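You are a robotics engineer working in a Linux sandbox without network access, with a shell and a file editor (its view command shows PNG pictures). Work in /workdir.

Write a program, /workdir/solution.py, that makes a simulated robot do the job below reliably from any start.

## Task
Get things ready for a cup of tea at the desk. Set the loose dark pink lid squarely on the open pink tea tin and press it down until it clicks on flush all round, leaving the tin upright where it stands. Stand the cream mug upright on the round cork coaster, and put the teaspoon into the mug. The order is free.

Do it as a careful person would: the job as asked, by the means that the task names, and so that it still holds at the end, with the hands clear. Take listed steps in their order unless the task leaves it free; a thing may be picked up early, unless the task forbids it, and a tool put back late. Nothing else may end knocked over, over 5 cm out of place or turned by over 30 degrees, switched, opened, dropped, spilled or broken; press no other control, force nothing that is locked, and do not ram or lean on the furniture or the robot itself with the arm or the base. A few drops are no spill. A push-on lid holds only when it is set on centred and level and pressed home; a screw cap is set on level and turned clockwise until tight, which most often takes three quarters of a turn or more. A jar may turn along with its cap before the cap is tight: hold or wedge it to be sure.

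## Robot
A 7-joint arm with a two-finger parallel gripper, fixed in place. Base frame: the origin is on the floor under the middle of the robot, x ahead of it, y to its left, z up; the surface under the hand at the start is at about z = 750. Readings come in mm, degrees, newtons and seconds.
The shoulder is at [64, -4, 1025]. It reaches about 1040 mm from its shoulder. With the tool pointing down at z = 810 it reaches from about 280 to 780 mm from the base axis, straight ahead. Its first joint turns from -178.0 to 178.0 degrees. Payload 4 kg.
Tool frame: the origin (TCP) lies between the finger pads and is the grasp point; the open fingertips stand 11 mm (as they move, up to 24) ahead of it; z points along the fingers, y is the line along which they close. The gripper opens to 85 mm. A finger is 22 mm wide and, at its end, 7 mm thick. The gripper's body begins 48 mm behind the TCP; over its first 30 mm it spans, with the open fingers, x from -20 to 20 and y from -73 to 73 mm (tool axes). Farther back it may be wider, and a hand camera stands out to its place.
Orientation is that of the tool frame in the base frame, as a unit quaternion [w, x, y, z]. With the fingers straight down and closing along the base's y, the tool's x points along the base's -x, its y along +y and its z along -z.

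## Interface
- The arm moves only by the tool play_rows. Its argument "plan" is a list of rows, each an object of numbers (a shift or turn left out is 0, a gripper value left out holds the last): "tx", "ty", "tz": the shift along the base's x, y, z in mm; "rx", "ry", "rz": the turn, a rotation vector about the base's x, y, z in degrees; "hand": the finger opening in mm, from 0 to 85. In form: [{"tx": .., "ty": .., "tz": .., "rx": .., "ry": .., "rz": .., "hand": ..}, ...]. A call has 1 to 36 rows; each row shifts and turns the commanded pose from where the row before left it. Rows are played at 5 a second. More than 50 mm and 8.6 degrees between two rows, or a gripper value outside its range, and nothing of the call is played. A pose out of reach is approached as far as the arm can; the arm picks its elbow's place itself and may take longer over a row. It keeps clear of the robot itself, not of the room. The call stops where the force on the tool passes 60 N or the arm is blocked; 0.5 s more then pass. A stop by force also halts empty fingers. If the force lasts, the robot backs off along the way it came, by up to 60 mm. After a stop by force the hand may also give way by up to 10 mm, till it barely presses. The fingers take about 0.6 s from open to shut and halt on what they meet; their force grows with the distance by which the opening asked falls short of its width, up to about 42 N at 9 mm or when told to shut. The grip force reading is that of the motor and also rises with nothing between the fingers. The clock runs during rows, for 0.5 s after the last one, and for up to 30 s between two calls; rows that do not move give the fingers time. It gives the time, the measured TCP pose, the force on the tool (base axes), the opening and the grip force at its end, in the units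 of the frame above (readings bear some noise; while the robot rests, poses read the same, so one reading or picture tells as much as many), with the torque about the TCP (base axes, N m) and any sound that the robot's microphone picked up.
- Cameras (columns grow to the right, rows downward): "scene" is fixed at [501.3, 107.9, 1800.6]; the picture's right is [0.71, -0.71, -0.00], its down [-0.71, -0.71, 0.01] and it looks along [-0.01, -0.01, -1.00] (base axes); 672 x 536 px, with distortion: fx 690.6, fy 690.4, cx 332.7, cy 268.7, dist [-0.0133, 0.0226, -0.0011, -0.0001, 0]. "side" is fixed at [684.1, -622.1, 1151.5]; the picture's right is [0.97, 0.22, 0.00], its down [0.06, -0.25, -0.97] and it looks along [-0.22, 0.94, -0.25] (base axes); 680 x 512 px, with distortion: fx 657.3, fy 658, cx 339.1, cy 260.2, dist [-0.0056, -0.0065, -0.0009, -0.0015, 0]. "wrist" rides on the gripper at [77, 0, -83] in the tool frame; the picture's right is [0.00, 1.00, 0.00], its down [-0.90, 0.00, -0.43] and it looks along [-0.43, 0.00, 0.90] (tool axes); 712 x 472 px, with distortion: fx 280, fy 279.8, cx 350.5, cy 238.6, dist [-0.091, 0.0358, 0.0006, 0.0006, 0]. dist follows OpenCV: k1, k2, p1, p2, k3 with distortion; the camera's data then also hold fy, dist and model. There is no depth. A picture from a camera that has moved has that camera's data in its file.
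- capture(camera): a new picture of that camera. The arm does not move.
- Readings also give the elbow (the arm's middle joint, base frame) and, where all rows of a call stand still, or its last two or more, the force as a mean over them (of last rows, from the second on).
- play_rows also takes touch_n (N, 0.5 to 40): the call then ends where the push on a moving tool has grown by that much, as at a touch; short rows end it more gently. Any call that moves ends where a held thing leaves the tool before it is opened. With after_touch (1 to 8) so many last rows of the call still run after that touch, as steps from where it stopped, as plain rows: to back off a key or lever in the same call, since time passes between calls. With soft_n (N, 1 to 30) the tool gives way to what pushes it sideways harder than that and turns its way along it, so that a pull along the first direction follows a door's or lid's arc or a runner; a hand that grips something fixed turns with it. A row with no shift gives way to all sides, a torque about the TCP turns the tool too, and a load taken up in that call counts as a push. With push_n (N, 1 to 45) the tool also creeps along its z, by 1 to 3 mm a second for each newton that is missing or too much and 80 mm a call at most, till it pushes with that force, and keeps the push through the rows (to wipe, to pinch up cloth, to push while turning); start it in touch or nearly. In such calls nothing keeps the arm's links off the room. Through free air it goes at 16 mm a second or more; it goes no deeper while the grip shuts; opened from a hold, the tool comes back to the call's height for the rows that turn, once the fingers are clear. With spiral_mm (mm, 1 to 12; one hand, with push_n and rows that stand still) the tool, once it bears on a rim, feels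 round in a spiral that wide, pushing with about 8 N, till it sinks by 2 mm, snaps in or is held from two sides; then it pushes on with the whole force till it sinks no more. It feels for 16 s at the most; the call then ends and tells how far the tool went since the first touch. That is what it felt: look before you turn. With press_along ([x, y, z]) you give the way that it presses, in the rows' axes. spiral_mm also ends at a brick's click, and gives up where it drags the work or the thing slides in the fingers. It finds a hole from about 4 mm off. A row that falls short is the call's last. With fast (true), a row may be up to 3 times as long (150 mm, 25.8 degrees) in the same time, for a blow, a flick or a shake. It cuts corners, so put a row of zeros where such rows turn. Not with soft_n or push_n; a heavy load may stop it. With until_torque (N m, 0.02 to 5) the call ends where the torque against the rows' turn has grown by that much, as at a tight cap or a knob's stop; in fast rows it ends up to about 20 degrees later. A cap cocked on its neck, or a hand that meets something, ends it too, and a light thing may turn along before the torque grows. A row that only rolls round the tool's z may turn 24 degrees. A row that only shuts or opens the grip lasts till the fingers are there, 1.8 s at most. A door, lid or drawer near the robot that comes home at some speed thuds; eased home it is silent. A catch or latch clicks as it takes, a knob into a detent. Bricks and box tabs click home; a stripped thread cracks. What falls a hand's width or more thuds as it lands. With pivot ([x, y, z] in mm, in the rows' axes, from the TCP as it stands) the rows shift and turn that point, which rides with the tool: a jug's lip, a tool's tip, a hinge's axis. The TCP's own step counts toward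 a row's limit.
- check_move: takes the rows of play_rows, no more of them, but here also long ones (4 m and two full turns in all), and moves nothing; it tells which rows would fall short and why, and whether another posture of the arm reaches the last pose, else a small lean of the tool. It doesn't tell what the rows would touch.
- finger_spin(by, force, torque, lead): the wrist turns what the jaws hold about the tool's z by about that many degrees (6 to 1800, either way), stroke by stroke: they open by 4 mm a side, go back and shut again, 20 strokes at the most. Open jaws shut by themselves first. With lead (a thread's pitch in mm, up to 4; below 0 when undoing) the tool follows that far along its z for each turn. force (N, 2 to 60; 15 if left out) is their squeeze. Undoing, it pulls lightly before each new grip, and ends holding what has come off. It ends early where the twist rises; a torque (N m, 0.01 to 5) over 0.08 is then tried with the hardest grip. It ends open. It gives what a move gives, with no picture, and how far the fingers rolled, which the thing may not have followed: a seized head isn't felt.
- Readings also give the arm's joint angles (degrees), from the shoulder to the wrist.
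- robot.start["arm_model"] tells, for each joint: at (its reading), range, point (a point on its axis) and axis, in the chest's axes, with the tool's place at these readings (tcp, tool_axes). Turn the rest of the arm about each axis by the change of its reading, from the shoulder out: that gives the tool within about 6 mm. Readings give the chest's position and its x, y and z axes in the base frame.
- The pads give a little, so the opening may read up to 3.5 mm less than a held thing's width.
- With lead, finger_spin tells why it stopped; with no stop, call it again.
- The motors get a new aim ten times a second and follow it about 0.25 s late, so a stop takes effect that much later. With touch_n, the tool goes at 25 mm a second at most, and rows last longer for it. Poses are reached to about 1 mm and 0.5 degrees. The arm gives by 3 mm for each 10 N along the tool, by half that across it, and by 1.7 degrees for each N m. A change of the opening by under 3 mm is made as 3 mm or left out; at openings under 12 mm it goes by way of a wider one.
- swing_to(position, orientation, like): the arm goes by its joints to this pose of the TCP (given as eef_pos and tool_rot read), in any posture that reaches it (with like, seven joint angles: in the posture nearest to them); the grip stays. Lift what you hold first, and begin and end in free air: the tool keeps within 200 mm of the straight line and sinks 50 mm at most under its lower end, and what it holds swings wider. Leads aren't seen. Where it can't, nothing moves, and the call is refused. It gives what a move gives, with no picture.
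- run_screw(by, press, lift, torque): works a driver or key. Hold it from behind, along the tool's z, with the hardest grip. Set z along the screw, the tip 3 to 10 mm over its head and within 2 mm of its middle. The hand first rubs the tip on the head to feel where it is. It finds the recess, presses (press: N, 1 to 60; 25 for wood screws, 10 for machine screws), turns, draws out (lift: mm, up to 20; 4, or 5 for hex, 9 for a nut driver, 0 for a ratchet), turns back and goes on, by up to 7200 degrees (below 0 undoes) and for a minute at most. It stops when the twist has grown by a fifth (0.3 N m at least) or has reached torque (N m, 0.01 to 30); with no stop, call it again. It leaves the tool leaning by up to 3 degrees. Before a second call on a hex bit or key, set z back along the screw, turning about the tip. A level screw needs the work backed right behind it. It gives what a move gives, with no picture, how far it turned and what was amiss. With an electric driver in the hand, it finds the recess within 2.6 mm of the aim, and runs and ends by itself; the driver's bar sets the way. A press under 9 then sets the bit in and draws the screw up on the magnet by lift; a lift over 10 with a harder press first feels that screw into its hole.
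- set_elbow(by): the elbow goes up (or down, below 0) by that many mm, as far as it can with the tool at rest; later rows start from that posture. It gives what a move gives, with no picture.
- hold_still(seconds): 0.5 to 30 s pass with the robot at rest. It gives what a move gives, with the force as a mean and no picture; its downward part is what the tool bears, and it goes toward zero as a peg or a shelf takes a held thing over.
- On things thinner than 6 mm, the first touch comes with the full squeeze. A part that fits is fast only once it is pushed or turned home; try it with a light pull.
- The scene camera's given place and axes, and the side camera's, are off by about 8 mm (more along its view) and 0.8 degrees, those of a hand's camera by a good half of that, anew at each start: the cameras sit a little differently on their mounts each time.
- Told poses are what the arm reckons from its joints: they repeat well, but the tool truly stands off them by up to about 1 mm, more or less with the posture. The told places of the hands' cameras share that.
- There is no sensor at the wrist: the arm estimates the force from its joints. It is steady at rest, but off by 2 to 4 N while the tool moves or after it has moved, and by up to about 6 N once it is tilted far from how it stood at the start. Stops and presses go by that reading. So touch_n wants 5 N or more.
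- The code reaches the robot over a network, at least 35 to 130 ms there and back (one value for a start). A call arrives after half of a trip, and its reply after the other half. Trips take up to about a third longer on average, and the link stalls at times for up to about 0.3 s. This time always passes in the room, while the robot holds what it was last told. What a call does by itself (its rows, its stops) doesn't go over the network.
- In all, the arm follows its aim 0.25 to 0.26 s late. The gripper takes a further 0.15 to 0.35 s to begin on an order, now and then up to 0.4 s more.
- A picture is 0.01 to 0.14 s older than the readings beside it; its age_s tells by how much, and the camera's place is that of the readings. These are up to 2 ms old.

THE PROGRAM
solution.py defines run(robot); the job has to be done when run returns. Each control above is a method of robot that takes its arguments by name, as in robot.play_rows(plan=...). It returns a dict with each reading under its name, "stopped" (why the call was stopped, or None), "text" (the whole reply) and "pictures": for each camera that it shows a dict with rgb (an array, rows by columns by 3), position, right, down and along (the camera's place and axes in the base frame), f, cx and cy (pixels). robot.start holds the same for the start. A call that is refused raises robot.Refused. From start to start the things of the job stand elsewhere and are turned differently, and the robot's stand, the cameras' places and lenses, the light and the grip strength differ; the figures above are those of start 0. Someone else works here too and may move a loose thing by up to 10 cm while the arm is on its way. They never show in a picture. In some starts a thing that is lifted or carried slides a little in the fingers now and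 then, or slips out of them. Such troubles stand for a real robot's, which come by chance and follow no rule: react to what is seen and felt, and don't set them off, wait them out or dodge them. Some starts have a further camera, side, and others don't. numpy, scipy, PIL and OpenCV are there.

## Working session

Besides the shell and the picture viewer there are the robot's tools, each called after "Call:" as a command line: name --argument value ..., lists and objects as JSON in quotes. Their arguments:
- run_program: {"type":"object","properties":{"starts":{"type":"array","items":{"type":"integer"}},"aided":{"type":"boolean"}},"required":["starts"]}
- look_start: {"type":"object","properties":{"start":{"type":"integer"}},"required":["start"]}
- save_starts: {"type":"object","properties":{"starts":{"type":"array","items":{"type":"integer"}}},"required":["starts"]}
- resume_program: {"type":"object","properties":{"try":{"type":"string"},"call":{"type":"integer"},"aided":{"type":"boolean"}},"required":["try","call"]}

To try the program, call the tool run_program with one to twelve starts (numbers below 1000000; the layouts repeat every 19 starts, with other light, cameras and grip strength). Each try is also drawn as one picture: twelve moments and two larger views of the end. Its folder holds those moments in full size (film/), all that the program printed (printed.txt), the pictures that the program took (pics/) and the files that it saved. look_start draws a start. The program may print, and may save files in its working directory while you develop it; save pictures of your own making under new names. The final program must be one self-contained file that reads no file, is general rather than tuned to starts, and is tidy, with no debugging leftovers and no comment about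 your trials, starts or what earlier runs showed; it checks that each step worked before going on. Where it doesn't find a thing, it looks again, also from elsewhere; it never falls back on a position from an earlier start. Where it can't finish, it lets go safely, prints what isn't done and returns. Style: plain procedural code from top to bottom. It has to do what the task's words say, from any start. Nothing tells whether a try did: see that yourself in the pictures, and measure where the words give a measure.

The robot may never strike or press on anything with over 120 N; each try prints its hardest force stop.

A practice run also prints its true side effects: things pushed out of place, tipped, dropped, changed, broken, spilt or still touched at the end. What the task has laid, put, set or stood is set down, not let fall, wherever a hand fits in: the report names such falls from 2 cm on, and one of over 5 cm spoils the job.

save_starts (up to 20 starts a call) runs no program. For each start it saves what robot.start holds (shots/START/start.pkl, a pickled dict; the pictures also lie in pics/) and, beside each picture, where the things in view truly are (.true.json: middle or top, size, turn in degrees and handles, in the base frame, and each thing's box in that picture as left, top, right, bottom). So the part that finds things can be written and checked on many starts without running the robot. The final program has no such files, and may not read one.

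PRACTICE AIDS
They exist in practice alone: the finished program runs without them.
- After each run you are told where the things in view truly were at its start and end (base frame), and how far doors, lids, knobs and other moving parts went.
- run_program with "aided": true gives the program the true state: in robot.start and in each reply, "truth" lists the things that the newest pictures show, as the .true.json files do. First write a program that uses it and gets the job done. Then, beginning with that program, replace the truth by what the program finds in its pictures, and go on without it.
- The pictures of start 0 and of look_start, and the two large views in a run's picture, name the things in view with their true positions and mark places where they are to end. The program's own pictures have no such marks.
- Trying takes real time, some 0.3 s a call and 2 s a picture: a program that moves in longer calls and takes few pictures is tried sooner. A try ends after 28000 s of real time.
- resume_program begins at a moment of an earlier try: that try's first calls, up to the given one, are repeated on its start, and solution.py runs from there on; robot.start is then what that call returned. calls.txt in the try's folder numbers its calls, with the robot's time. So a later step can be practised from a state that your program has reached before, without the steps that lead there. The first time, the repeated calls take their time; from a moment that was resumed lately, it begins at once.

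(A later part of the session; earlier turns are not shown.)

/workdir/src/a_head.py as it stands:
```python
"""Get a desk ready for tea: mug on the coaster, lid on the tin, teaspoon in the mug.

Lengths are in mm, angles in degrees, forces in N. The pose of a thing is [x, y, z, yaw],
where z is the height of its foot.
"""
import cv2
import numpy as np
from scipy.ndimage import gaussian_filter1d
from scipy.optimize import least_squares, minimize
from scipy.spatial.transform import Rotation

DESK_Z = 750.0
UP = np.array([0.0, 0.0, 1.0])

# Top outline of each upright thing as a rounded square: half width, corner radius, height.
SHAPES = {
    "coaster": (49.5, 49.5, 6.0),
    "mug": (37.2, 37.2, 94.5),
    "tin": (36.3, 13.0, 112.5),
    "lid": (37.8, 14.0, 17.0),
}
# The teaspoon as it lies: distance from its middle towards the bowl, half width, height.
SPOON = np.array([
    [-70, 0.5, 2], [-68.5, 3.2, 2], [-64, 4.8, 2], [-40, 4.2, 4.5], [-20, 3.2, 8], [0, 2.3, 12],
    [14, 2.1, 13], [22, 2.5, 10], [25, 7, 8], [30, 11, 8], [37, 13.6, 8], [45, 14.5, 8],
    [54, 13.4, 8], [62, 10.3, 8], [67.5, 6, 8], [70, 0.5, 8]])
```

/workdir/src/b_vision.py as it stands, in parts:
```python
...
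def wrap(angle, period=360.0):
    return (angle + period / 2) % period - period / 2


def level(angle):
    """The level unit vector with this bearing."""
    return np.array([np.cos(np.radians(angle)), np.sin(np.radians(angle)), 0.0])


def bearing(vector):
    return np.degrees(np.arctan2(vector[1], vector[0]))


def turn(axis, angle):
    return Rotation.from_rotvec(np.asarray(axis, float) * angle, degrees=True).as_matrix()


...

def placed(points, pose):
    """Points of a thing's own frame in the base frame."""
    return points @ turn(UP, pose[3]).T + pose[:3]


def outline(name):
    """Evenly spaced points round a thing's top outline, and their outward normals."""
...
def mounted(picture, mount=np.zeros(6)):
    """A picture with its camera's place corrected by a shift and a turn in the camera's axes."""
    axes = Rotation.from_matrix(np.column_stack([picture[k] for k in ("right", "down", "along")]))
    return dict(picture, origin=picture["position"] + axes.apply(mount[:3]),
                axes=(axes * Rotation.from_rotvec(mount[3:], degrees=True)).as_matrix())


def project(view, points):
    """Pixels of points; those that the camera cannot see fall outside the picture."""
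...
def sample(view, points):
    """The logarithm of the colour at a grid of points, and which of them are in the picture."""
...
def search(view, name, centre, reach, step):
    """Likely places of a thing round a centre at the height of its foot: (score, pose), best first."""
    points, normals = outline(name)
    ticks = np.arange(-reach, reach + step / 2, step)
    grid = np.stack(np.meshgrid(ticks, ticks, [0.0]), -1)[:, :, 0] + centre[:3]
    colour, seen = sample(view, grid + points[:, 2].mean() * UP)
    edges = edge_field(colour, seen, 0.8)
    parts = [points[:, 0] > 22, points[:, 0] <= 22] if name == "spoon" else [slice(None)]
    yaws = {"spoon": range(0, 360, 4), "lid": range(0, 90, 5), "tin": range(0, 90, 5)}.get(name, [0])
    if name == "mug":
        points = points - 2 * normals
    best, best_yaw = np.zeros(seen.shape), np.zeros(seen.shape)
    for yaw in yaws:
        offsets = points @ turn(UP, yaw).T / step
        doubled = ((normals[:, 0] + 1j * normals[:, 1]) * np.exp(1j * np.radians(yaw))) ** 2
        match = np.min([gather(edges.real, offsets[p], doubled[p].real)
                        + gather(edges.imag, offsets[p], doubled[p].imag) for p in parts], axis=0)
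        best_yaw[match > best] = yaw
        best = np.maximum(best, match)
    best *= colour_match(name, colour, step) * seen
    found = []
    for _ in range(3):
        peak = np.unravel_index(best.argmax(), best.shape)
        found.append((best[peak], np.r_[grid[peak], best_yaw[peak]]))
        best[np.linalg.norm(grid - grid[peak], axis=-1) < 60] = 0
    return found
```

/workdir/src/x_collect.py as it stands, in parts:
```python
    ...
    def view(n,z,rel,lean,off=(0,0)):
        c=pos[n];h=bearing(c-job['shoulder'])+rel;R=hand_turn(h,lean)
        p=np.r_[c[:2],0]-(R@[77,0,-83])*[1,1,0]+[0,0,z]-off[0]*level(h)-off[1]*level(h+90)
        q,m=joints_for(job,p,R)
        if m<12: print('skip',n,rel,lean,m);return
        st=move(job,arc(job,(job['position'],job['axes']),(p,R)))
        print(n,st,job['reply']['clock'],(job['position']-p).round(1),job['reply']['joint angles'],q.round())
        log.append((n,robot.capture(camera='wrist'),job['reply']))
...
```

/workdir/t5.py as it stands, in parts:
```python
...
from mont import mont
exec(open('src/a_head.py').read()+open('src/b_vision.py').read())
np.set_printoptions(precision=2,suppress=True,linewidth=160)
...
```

View /workdir/v/a.png

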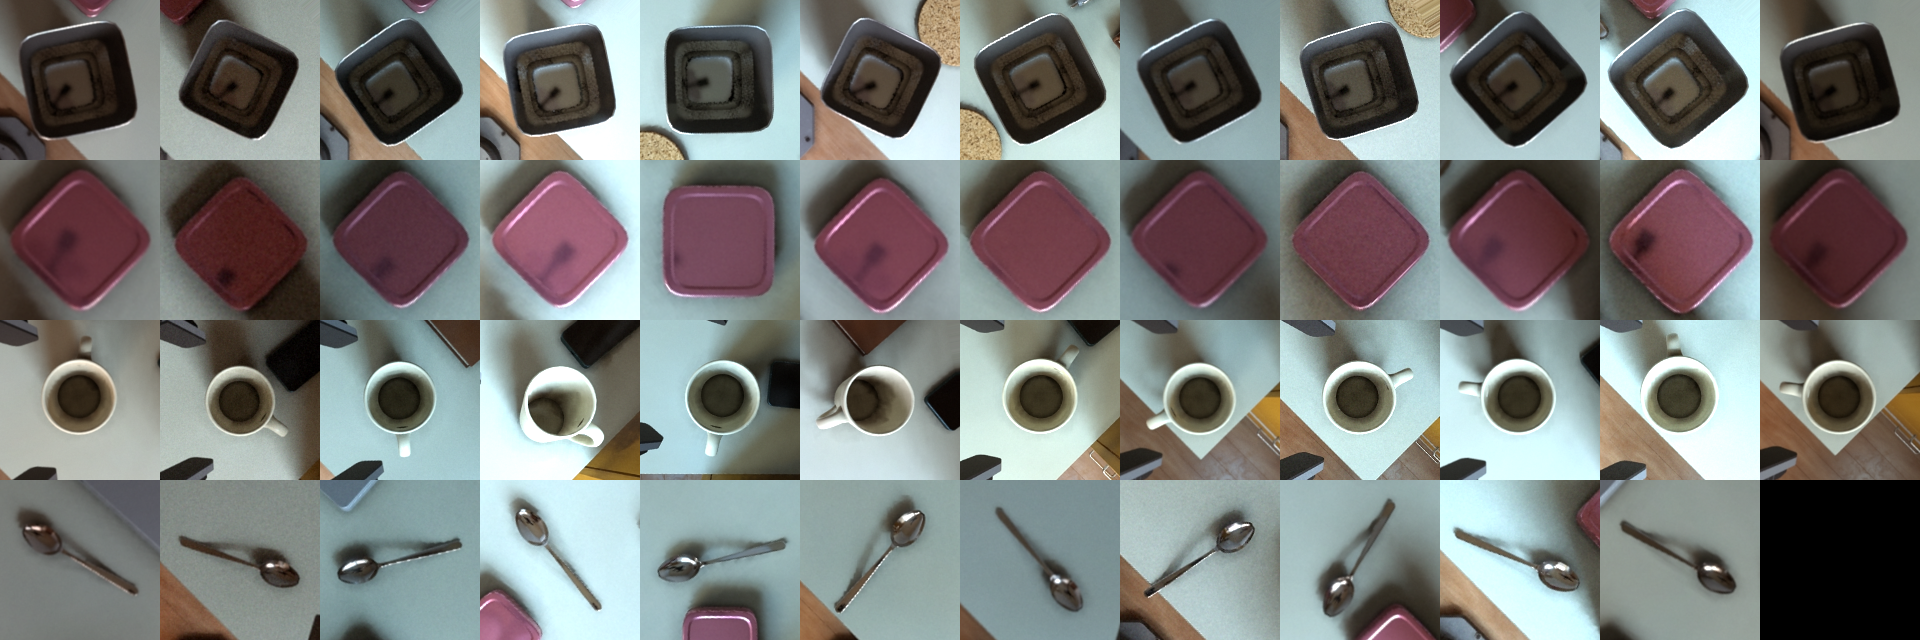

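```bash
cd /workdir; python3 - <<'E'
s=open('src/b_vision.py').read()
s=s.replace('''def placed(points, pose):
    """Points of a thing's own frame in the base frame."""
    return points @ turn(UP, pose[3]).T + pose[:3]
''','''def axes_of(pose):
    return Rotation.from_euler("ZYX", pose[3:], degrees=True).as_matrix()


def pose_of(position, axes):
    return np.r_[position, Rotation.from_matrix(axes).as_euler("ZYX", degrees=True)]


def placed(points, pose):
    """Points of a thing's own frame in the base frame."""
    return points @ axes_of(pose).T + pose[:3]
''').replace("np.r_[grid[peak], best_yaw[peak]]","np.r_[grid[peak], best_yaw[peak], 0, 0]")
open('src/b_vision.py','w').write(s)
s=open('src/a_head.py').read()
s=s.replace("is [x, y, z, yaw],\nwhere z is","is\n[x, y, z, yaw, pitch, roll], where z is")
open('src/a_head.py','w').write(s)
E
cat > src/b2_fit.py <<'E'
def edge_strength(name, colour, step):
    """How much each place on colour profiles, which run outward across an outline, looks like its edge."""
    slope = gaussian_filter1d(np.exp(colour), 0.45 / step, axis=1, order=1, mode="nearest") / step
    slope /= np.exp(colour).mean((1, 2), keepdims=True)
    if name == "lid":
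        return slope[..., 1] - slope[..., 0]
    if name == "coaster":
        return slope[..., 2] - slope[..., 0]
    if name == "tin":
        return slope.mean(-1)
    size = np.abs(slope).mean(-1)
    if name == "mug":
        half_wall = round(1.9 / step)
        return np.sqrt(np.roll(size, half_wall, 1) * np.roll(size, -half_wall, 1))
    return size


def fit(view, name, pose, free, reaches=(5, 3, 2), hidden=None):
    """Fit the free entries of a pose to a thing's edges; also gives the share of the outline that agrees."""
    rim, normals = outline(name)
    pose, step, sideways = pose.copy(), 0.1, np.cross(UP, normals)
    for reach in reaches:
        points = rim.copy()
        if name == "lid":
            eye = (view["origin"] - pose[:3]) @ axes_of(pose)
            points[((eye - rim) * normals).sum(1) > 0, 2] = 0
        ticks = np.arange(-reach - 3, reach + 3, step)
        lines = points[:, None] + ticks[:, None] * normals[:, None]
        strips = [sample(view, placed(lines + s * sideways[:, None], pose)) for s in (-0.7, 0, 0.7)]
        strength = edge_strength(name, np.mean([s[0] for s in strips], 0), step) * (np.abs(ticks) <= reach)
        visible = strips[1][1].all(1)
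        if hidden:
            visible &= ~hidden(placed(points, pose))
        used = visible & (strength.max(1) > 0.03)
        if used.sum() < 30:
            return pose, 0.0
        edges = lines[np.arange(len(lines)), strength.argmax(1)][used]
        pixels = project(view, placed(edges, pose))
        along = project(view, placed(edges + sideways[used], pose)) - pixels
        across = along[:, ::-1] * [1, -1] / (along ** 2).sum(1, keepdims=True)

        def misses(values):
            pose[free] = values
            return ((project(view, placed(points[used], pose)) - pixels) * across).sum(1)

        miss = misses(least_squares(misses, pose[free], loss="cauchy", f_scale=reach / 5).x)
    return pose, (np.abs(miss) < 1.0).sum() / max(visible.sum(), 80)


def handle_bearing(view, pose):
    """The way that the mug's handle points: where two parallel edges run out from its wall."""
    bearings = np.arange(0.0, 360.0, 1.0)
    spine = np.array([[r, 0, z] for r, z in zip(np.linspace(50, 72, 12), np.linspace(84, 70, 12))])
    sides = []
    for side in (-1, 1):
        strip = spine[:, None] + np.arange(3.5, 9.1, 0.5)[:, None] * [0, side, 0]
        grid = np.array([placed(strip.reshape(-1, 3), np.r_[pose[:3], b, 0, 0]) for b in bearings])
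        colour = sample(view, grid)[0].reshape(len(bearings), *strip.shape)
        jump = np.linalg.norm(colour[:, :, 3:] - colour[:, :, :-3], axis=-1).max(-1)
        sides.append((jump / (jump + 0.15)).mean(1))
    match = gaussian_filter1d(sides[0] * sides[1], 1.5, mode="wrap")
    return bearings[match.argmax()], match


def grain_matches(views, coaster):
    """Spots of the cork's grain in the first view, and (view, spot, pixel) wherever they are seen again."""
    step, half, slack = 0.5, 20, 28
    ticks = np.arange(-half - slack, half + slack + 1) * step
    patch = np.stack(np.meshgrid(ticks, ticks, [0.0]), -1)[:, :, 0]
    spots = coaster[:3] + np.array([[x, y, SHAPES["coaster"][2]] for x in (-20, 0, 20) for y in (-20, 0, 20)])
    matches = []
    for k, spot in enumerate(spots):
        cuts = [sample(view, patch + spot)[0].mean(-1) for view in views]
        for i, cut in enumerate(cuts):
            likeness = cv2.matchTemplate(cut, cuts[0][slack:-slack, slack:-slack], cv2.TM_CCOEFF_NORMED)
            _, top, _, (column, row) = cv2.minMaxLoc(likeness)
            if top > 0.55 and 0 < min(column, row) and max(column, row) < 2 * slack:
                lines = likeness[row, column - 1:column + 2], likeness[row - 1:row + 2, column]
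                fine = [(a - c) / (2 * (a + c - 2 * b) - 1e-9) for a, b, c in lines]
                shift = (np.array([column, row]) + fine - slack) * step
                matches.append((i, k, project(views[i], spot + np.r_[shift, 0])))
    return spots, matches


def solve_mount(pictures, coaster):
    """The hand camera's mounting error and the desk's height, from pictures of the coaster; None if they disagree."""
    spots, matches = grain_matches([mounted(p) for p in pictures], coaster)
    if len(matches) < 28:
        return None
    which_view, which_spot, pixels = (np.array(column) for column in zip(*matches))

    def misses(values):
        points = spots + np.c_[values[7:].reshape(-1, 2), np.full(len(spots), values[6])]
        seen_at = np.array([project(mounted(p, values[:6]), points) for p in pictures])
        return np.r_[(seen_at[which_view, which_spot] - pixels).ravel(), 0.3 * values[:7] / [6, 6, 6, 0.6, 0.6, 0.6, 2]]

    result = least_squares(misses, np.zeros(7 + 2 * len(spots)), loss="soft_l1", f_scale=0.5)
    if np.percentile(np.abs(result.fun), 90) > 1.0:
        return None
    return result.x[:6], coaster[2] + result.x[6], len(matches), np.percentile(np.abs(result.fun), 90)


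E
cat > t6.py <<'E'
import pickle,json,sys,glob,numpy as np
exec(open('src/a_head.py').read()+open('src/b_vision.py').read()+open('src/b2_fit.py').read())
np.set_printoptions(precision=1,suppress=True,linewidth=160)
TN={'tin':'tea tin','spoon':'teaspoon'};out={}
for d in sorted(glob.glob('runs/006_*')):
    L=pickle.load(open(d+'/log.pkl','rb'))
    P=[s['pictures']['wrist'] for n,s,r in L if n=='coaster'];v=mounted(P[0])
    c=search(v,'coaster',np.r_[v['origin'][:2],750],170,1.5)[0][1]
    m=solve_mount(P,c);print(d[-7:],len(P),m and (m[0],round(m[1],1),m[2],round(m[3],2)))
    if not m: continue
    for n,s,r in L[1:]:
        if n=='coaster' and s is not L[1][1]: continue
        v=mounted(s['pictures']['wrist'],m[0])
        f=search(v,n,np.r_[v['origin'][:2],m[1]],170,1.5)
        p,q=fit(v,n,f[0][1],[0,1,2]+([3] if n not in('mug','coaster') else []))
        T={t['name']:t for t in s['truth']}.get(TN.get(n,n))
        ex=''
        if n=='mug':
            p[3],mt=handle_bearing(v,p);ex='%.2f %.2f'%(mt.max(),mt[np.abs(wrap(np.arange(360)-p[3]))>20].max())
        if T: c=np.array(T['centre'])-(19*level(T['yaw']) if n=='mug' else 0);y=T['yaw']
        else: c=p;y=45
        out.setdefault(n,[]).append('%s %.2f %.2f %s %s'%(d[-2:],f[0][0],q,np.r_[p[:2]-c[:2],p[2]-m[1],wrap(p[3]-y,90 if n in('tin','lid') else 360)*(n!='coaster')],ex))
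for n in out: print(n);print('\n'.join(out[n]))
E
python3 t6.py
```

```text
_start1 4 (array([-1.9,  0.6,  1.8,  0.5,  0.2,  0.2]), np.float64(753.6), 30, np.float64(0.15))
start10 4 (array([ 7. ,  3. , -9.7,  0.2, -0.9, -0.6]), np.float64(746.7), 32, np.float64(0.29))
start14 4 (array([ 6.8,  4.2, -3.2, -0.3, -0.3, -0.3]), np.float64(750.5), 30, np.float64(0.14))
start16 2 None
start17 3 None
start18 4 (array([ 3.1,  1.6, -8.7, -0. ,  0.6,  0. ]), np.float64(751.0), 32, np.float64(0.1))
start34 3 None
_start4 2 None
_start6 4 (array([ 1. ,  6.9, -2.9, -0.1,  0.2, -0.1]), np.float64(752.4), 29, np.float64(0.13))
_start7 4 (array([ 2.8, -2. ,  2.8,  0. , -0.1, -0.7]), np.float64(750.4), 31, np.float64(0.06))
_start8 4 (array([ 3.2,  1.1,  9.1,  0.4,  0.3, -0.1]), np.float64(748.8), 29, np.float64(0.08))
_start9 4 (array([ 5.1, -0. , -0.9,  0.3, -0.3, -1.1]), np.float64(752.0), 30, np.float64(0.26))
coaster
t1 0.86 1.00 [ 1.1 -0.2 -1.5 -0. ] 
10 0.85 1.00 [-0.1  0.1  4.  -0. ] 
14 0.84 1.00 [ 0.1 -0.6  0.8  0. ] 
18 0.82 1.00 [ 0.7 -0.8  1.2  0. ] 
t6 0.85 1.00 [0.3 0.3 0.2 0. ] 
t7 0.88 1.00 [ 0.3 -0.2  1.3  0. ] 
t8 0.86 1.00 [ 0.  -0.1  2.4  0. ] 
t9 0.87 1.00 [ 0.  -0.2 -0.1  0. ] 
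tin
t1 0.86 0.91 [ 2.3  0.9 -4.9  0.4] 
10 0.92 0.96 [ 1.1 -2.4  2.7  0.4] 
14 0.93 0.97 [ 1.2 -0.7 -2.  -0. ] 
18 0.92 1.00 [ 0.7 -0.4 -2.4 -0.1] 
t6 0.86 0.86 [ 1.4  0.4 -2.4 -0. ] 
t7 0.94 0.89 [ 0.6 -1.1 -1.3  0.1] 
t8 0.94 0.84 [ 1.1  0.3 -0.3 -0.2] 
t9 0.92 0.81 [ 2.9 -1.  -3.5  0.4] 
lid
t1 0.88 1.00 [ 1.4  1.  -0.6  0.1] 
10 0.88 0.99 [-0.5 -1.1  4.2  0.5] 
14 0.89 1.00 [-0.1 -1.   0.2  0.1] 
18 0.91 1.00 [ 0.2 -0.7  1.1 -0. ] 
t6 0.86 1.00 [ 0.6 -0.4  1.5  0.2] 
t7 0.87 1.00 [ 0.4 -0.   1.3  0.2] 
t8 0.90 1.00 [-0.1  0.5  2.5  0. ] 
t9 0.86 0.97 [ 0.8 -0.6  1.   0.8] 
spoon
t1 0.72 0.79 [ -2.2   3.8 -22.    1.9] 
10 0.79 0.80 [ 2.4 -0.9 -0.6  0.9] 
14 0.79 0.70 [ -5.9  -1.1 -29.5   2.2] 
t6 0.75 0.69 [  2.8   2.4 -15.4   0.1] 
t7 0.79 0.84 [-0.8 -3.3 -7.9  0.5] 
t8 0.83 0.86 [ 1.  -0.3 -1.4 -0.1] 
t9 0.84 0.72 [  4.6  -2.4 -14.8   0.6] 
mug
t1 0.88 1.00 [ 0.7  0.1  0.6 -1. ] 0.37 0.11
10 0.90 0.99 [ 1.  -4.   6.6 86. ] 0.58 0.53
14 0.92 0.99 [-0.3 -3.2  2.7  1. ] 0.39 0.23
18 0.87 0.99 [-2.3 -1.5  3.3  0. ] 0.57 0.38
t6 0.93 1.00 [ 1.3 -0.5  2.4  1. ] 0.62 0.26
t7 0.89 1.00 [-0.6 -1.7  3.6 -1. ] 0.52 0.22
t8 0.92 0.93 [ 0.  -0.7  3.6  0. ] 0.39 0.20
t9 0.90 0.92 [-0.4 -3.5  2.1  1. ] 0.54 0.39
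```

```bash
cd /workdir; cat > t7.py <<'E'
import pickle,json,sys,glob,numpy as np
exec(open('src/a_head.py').read()+open('src/b_vision.py').read()+open('src/b2_fit.py').read())
L=pickle.load(open('runs/006_start7/log.pkl','rb'))
im=np.mean([s['pictures']['wrist']['rgb'] for n,s,r in L[1:]],0)
n,s,r=L[1];v=mounted(s['pictures']['wrist'],np.array([ 2.8, -2. ,  2.8,  0. , -0.1, -0.7]))
R=Rotation.from_quat(np.roll(r['tool_rot'],-1)).as_matrix()
k=5;big=cv2.resize(((im[260:420,170:560,::-1]/255)**.6*255).astype(np.uint8),None,fx=k,fy=k,interpolation=cv2.INTER_CUBIC)
for sg in(-1,1):
    P=np.array([[11,49.6,11],[11,42.6,11],[-11,42.6,11],[-11,42.6,-26],[11,42.6,-26]])*[1,sg,1]
    uv=(project(v,P@R.T+r['eef_pos'])-[170,260]+.5)*k-.5
    for p in uv: cv2.circle(big,tuple(p.astype(int)),3,(0,0,255),-1)
cv2.imwrite('v/a.png',big)
for n,s,r in L[1:]:
    v=mounted(s['pictures']['wrist']);R=Rotation.from_quat(np.roll(r['tool_rot'],-1)).as_matrix()
    print(((v['origin']-r['eef_pos'])@R).round(2),Rotation.from_matrix(R.T@v['axes']).as_euler('ZYX',degrees=True).round(2))
E
python3 t7.py
```

```text
[ 77.09  -1.48 -82.21] [ 8.985e+01 -2.000e-02 -2.544e+01]
[ 77.09  -0.96 -81.87] [ 8.993e+01  5.000e-02 -2.560e+01]
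[ 77.04  -0.55 -82.15] [ 8.986e+01  4.000e-02 -2.542e+01]
[ 77.11  -0.86 -81.86] [ 8.985e+01  2.000e-02 -2.545e+01]
[ 76.89  -0.64 -82.14] [ 8.980e+01 -2.000e-02 -2.551e+01]
[ 77.25  -0.36 -82.2 ] [ 89.96  -0.11 -25.51]
[ 76.79  -0.94 -82.25] [ 8.986e+01 -2.000e-02 -2.548e+01]
[ 77.03  -1.17 -82.38] [ 8.991e+01  8.000e-02 -2.542e+01]
```

View /workdir/v/a.png

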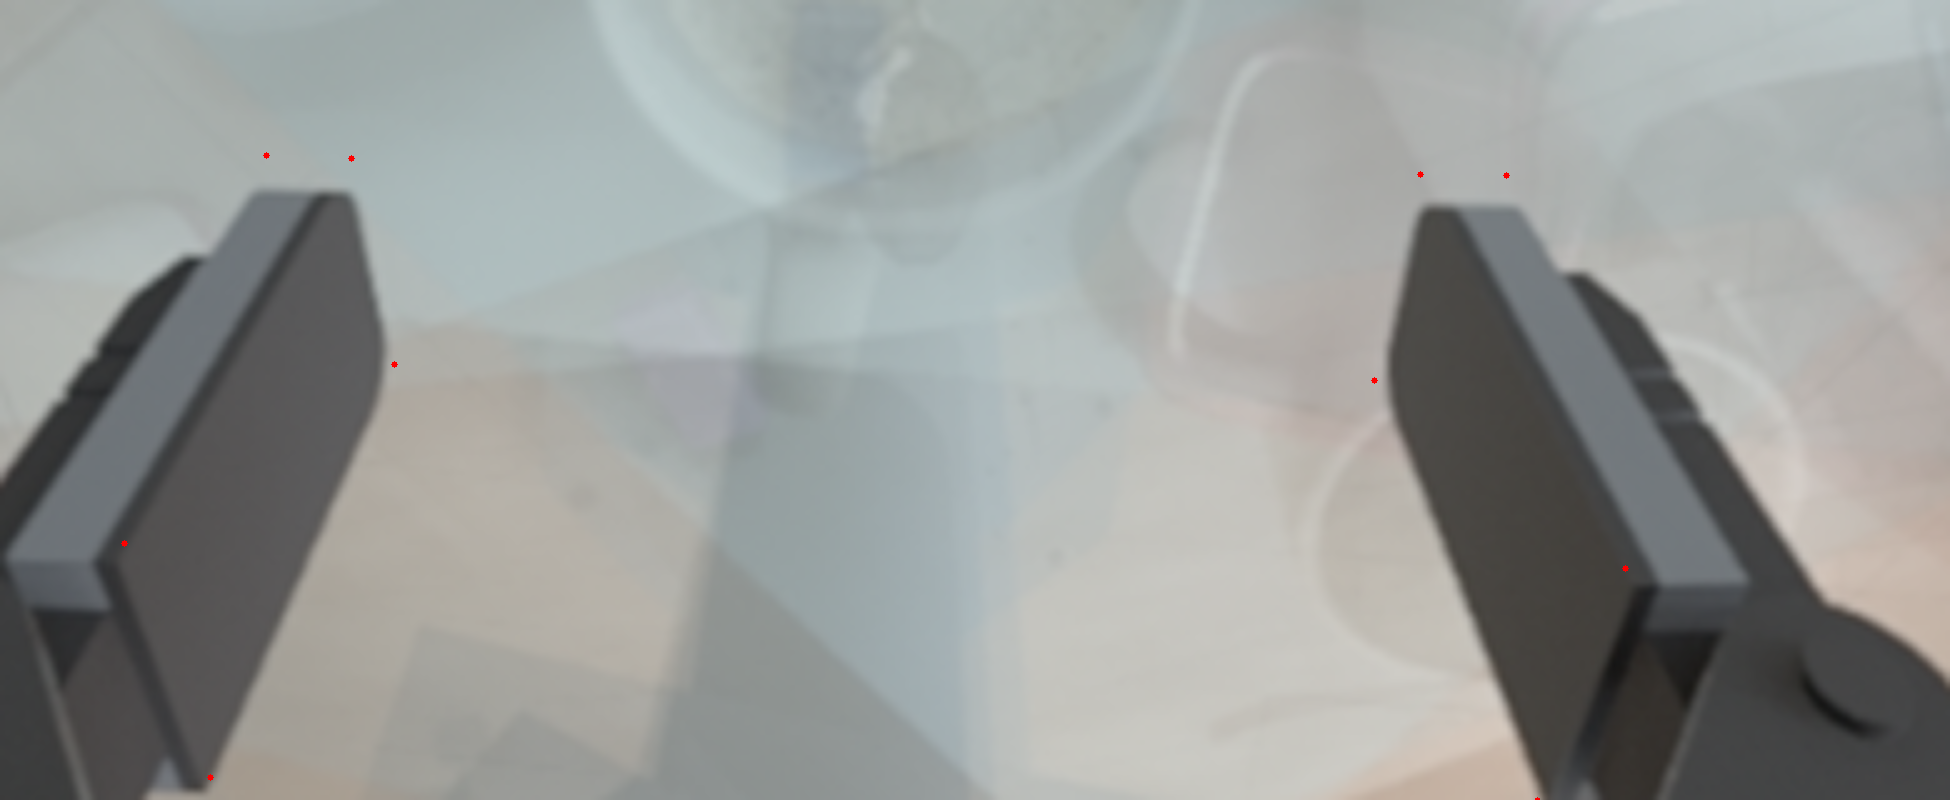

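```bash
cd /workdir; cat > src/b3_cal.py <<'E'
def solve_mount(picture, position, axes, opening):
    """The hand camera's mounting error, from where it shows the open fingers; None if they are unclear."""
    grey = np.log(picture["rgb"].mean(-1) + 12)
    edges = np.vstack([np.linspace(a, b, count) for a, b, count in PAD_EDGES]) + [0, opening / 2, 0]
    ways = np.vstack([np.tile(np.subtract(b, a) / 100, (count, 1)) for a, b, count in PAD_EDGES])
    side = np.repeat([1, -1], len(edges))
    points, ways = (np.vstack([p, p * [1, -1, 1]]) @ axes.T for p in (edges, ways))
    pixels = project(mounted(picture), position + points)
    inward = (project(mounted(picture), position + points + ways) - pixels)[:, ::-1] * [1, -1] * side[:, None]
    inward /= np.linalg.norm(inward, axis=1, keepdims=True)

    def darkening(image, places, gap):
        out, into = (map_coordinates(image, (places + s * inward).T[::-1], order=1, mode="nearest") for s in (-gap, gap))
        return out - into

    def misses(mount):
        gaps = ((project(mounted(picture, mount), position + points) - pixels) * inward).sum(1)
        return np.r_[gaps, mount / [20, 20, 20, 0.6, 0.6, 2]]

    shifts = np.mgrid[-50:51, -50:51].reshape(2, -1).T
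    contrast = np.clip(darkening(grey, pixels + shifts[:, None], 2.5), -0.5, 0.5)
    for s in (1, -1):
        pixels[side == s] += shifts[contrast[side == s].sum(0).argmax()]
    mount = least_squares(misses, np.zeros(6)).x
    smooth = cv2.GaussianBlur(np.exp(grey), (0, 0), 0.7)
    for reach in (6, 3, 2):
        ticks = np.arange(-reach, reach, 0.05)
        pixels = project(mounted(picture, mount), position + points)
        slope = darkening(smooth, pixels + ticks[:, None, None] * inward, 0.75)
        pixels += ticks[slope.argmax(1), None] * inward
        mount = least_squares(misses, mount, loss="soft_l1", f_scale=0.5).x
    return mount, misses(mount)


E
cat > t8.py <<'E'
import pickle,json,sys,glob,numpy as np
from scipy.ndimage import map_coordinates
exec(open('src/a_head.py').read()+open('src/b_vision.py').read()+open('src/b2_fit.py').read())
old=solve_mount
exec(open('src/b3_cal.py').read())
np.set_printoptions(precision=2,suppress=True,linewidth=200)
def model(x1,y2,y3): return [((x1,5.5,9),(x1,1.5,9),10),((6,y2,11),(-6,y2,11),12),((-11,y3,5),(-11,y3,-20),18)]
PAD_EDGES=model(*map(float,sys.argv[1:4]))
RR=lambda r:Rotation.from_quat(np.roll(r['tool_rot'],-1)).as_matrix()
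M=[];F=[]
for i in range(80):
    s=pickle.load(open(f'shots/{i}/start.pkl','rb'))
    m,f=solve_mount(s['pictures']['wrist'],np.array(s['eef_pos']),RR(s),s['width']);M.append(m);F.append(f[:-6])
M=np.array(M);F=np.array(F);q=np.percentile(abs(F),80,axis=1);ok=q<.5
print(ok.sum(),np.sort(q)[::8],'\nmean',M[ok].mean(0),'sd',M[ok].std(0));print(np.median(F[ok],0)[::2])
TN={'tin':'tea tin','spoon':'teaspoon'};out={}
for d in sorted(glob.glob('runs/006_*')):
    L=pickle.load(open(d+'/log.pkl','rb'));i=int(d.split('start')[1]);s=pickle.load(open(f'shots/{i}/start.pkl','rb'))
    pic=dict(s['pictures']['wrist'],rgb=np.mean([x[1]['pictures']['wrist']['rgb'] for x in L[1:]],0))
    m,f=solve_mount(pic,np.array(s['eef_pos']),RR(s),s['width'])
    if len(sys.argv)>4: print(i,m,m-M[i],np.percentile(abs(f),80).round(2))
    for n,s,r in L[1:]:
        if n=='coaster' and s is not L[1][1]: continue
        v=mounted(s['pictures']['wrist'],m)
        f=search(v,n,np.r_[v['origin'][:2],750],130,1.5)
        p,q=fit(v,n,f[0][1],[0,1]+[2]*(n!='spoon')+([3] if n not in('mug','coaster') else []))
        T={t['name']:t for t in s['truth']}.get(TN.get(n,n))
        if not T: continue
        c=np.array(T['centre'])-(19*level(T['yaw']) if n=='mug' else 0);y=T['yaw']
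        out.setdefault(n,[]).append(np.r_[((p[:3]-c)@turn(UP,bearing(c)))[:2],p[2]-750,wrap(p[3]-y,90)*(n not in('mug','coaster')),q])
for n in out: print(n,len(out[n]),np.mean(out[n],0),np.std(out[n],0))
E
python3 t8.py 9.5 0.3 0.3 v
```

```text
46 [0.24 0.3  0.31 0.35 0.36 0.4  0.53 0.88 1.43 1.75] 
mean [ 1.3   0.41 -2.09 -0.59  0.08 -0.08] sd [2.09 3.23 6.68 0.56 0.37 0.22]
[ 0.1   0.15  0.12  0.08  0.2  -0.17 -0.1  -0.16 -0.22 -0.21 -0.22  0.24  0.18  0.2   0.15  0.15  0.2   0.13  0.1   0.1   0.17  0.2   0.17  0.08  0.15 -0.2  -0.2  -0.19 -0.19 -0.25 -0.25  0.2   0.2
  0.16  0.15  0.15  0.15  0.12  0.09  0.07]
1 [-1.46  0.32  2.66  0.01 -0.02  0.19] [-2.89  4.51 -1.34  2.44  1.17 -0.25] 0.24
10 [  2.72   1.15 -10.11  -0.18  -0.21   0.02] [ 1.04 -0.19  0.16 -0.18 -0.35  0.36] 0.3
14 [ 5.09  2.98 -3.65 -0.97 -0.   -0.08] [ 4.42 -6.09  1.19 -2.99 -1.81  0.19] 0.25
16 [ 5.12  0.72 -3.93 -0.23  0.07 -0.04] [ 3.43 -6.49  1.17 -3.15 -1.37 -0.08] 0.25
17 [-1.43  2.12  2.76 -0.73  0.09 -0.11] [-8.   -8.13 10.88 -1.73  0.54 -6.69] 0.34
18 [ 3.48  1.15 -8.71 -0.3   0.41  0.2 ] [-0.    0.34  0.13  0.15 -0.04 -0.03] 0.24
34 [ 1.97 -4.96  3.13 -0.46  0.2  -0.24] [ 0.23  0.03  0.05 -0.01 -0.09  0.08] 0.39
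4 [ 1.57 -0.13 -3.72 -0.2  -0.   -0.18] [ 0.05 -0.77  0.37 -0.43 -0.06 -0.09] 0.2
6 [-1.2   6.22 -2.11 -0.48  0.79 -0.03] [-0.71  0.17 -0.    0.13  0.3  -0.12] 0.3
7 [ 1.99 -3.24  2.94 -0.42 -0.03 -0.54] [ 6.66 -3.86  0.74 -1.97 -2.8   0.49] 0.25
8 [ 3.15  0.42  8.5  -0.16  0.26 -0.15] [-0.33  0.14 -0.07  0.14  0.13 -0.05] 0.31
9 [ 0.78  0.   -0.48 -0.19  0.1  -0.22] [  3.32  -3.91 -17.8   -0.63   1.76   0.84] 0.25
coaster 12 [-1.11 -0.01  1.28  0.    1.  ] [0.94 1.05 0.61 0.   0.  ]
tin 12 [ 0.12 -0.3  -1.58 -0.06  0.91] [0.43 0.54 0.63 0.22 0.06]
lid 12 [-1.46 -0.04  1.32  0.03  1.  ] [0.63 0.5  0.7  0.13 0.01]
spoon 11 [-1.39  0.23  0.    0.34  0.76] [0.91 0.7  0.   0.47 0.09]
mug 12 [-0.86 -0.93  3.22  0.    0.96] [1.1  0.84 0.64 0.   0.05]
```

```bash
cd /workdir; sed -i 's/mount \/ \[20, 20, 20, 0.6, 0.6, 2\]/mount \/ [20, 20, 20, 0.45, 0.45, 1]/' src/b3_cal.py; sed -i 's/(49.5, 49.5, 6.0)/(49.8, 49.8, 6.0)/; s/(37.2, 37.2, 94.5)/(37.8, 37.8, 94.5)/; s/(36.3, 13.0, 112.5)/(35.9, 13.0, 112.5)/; s/(37.8, 14.0, 17.0)/(38.0, 14.0, 17.0)/' src/a_head.py; python3 t8.py 9.5 0.15 0.35 | grep -v '^\[\|^ ' & python3 t8.py 10 0.2 0.4 | grep -v '^\[\|^ ' > /tmp/o; wait; cat /tmp/o
```

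```text
29 [0.36 0.41 0.45 0.49 0.51 0.55 0.65 0.74 1.36 1.71] 
mean [ 1.28 -0.16 -2.45 -0.91  0.04 -0.1 ] sd [2.37 2.76 6.   0.53 0.36 0.25]
coaster 12 [-1.99 -0.08 -0.8   0.    1.  ] [1.09 1.27 0.8  0.   0.  ]
tin 12 [-0.4  -0.34 -0.48 -0.07  0.92] [0.48 0.52 0.53 0.23 0.06]
lid 12 [-2.33 -0.03 -0.7  -0.    1.  ] [0.77 0.41 0.8  0.14 0.01]
spoon 11 [-2.39  0.3   0.    0.33  0.76] [1.09 0.68 0.   0.47 0.09]
mug 12 [-1.15 -0.82 -0.05  0.    0.96] [0.99 0.86 0.7  0.   0.05]
51 [0.2  0.26 0.29 0.31 0.35 0.39 0.45 0.92 1.37 1.66] 
mean [ 1.22  0.56 -2.   -0.22  0.08 -0.05] sd [2.1  3.09 6.48 0.42 0.31 0.32]
coaster 12 [-0.34  0.35 -0.24  0.    1.  ] [0.8  0.77 0.43 0.   0.  ]
tin 12 [ 0.58 -0.29  0.18 -0.08  0.91] [0.36 0.52 0.69 0.23 0.06]
lid 12 [-0.45  0.06  0.11  0.01  1.  ] [0.59 0.49 0.69 0.13 0.01]
spoon 11 [-0.35  0.33  0.    0.34  0.76] [0.77 0.69 0.   0.49 0.09]
mug 12 [-0.04 -0.85  0.49  0.    0.96] [0.98 0.83 0.59 0.   0.05]
```

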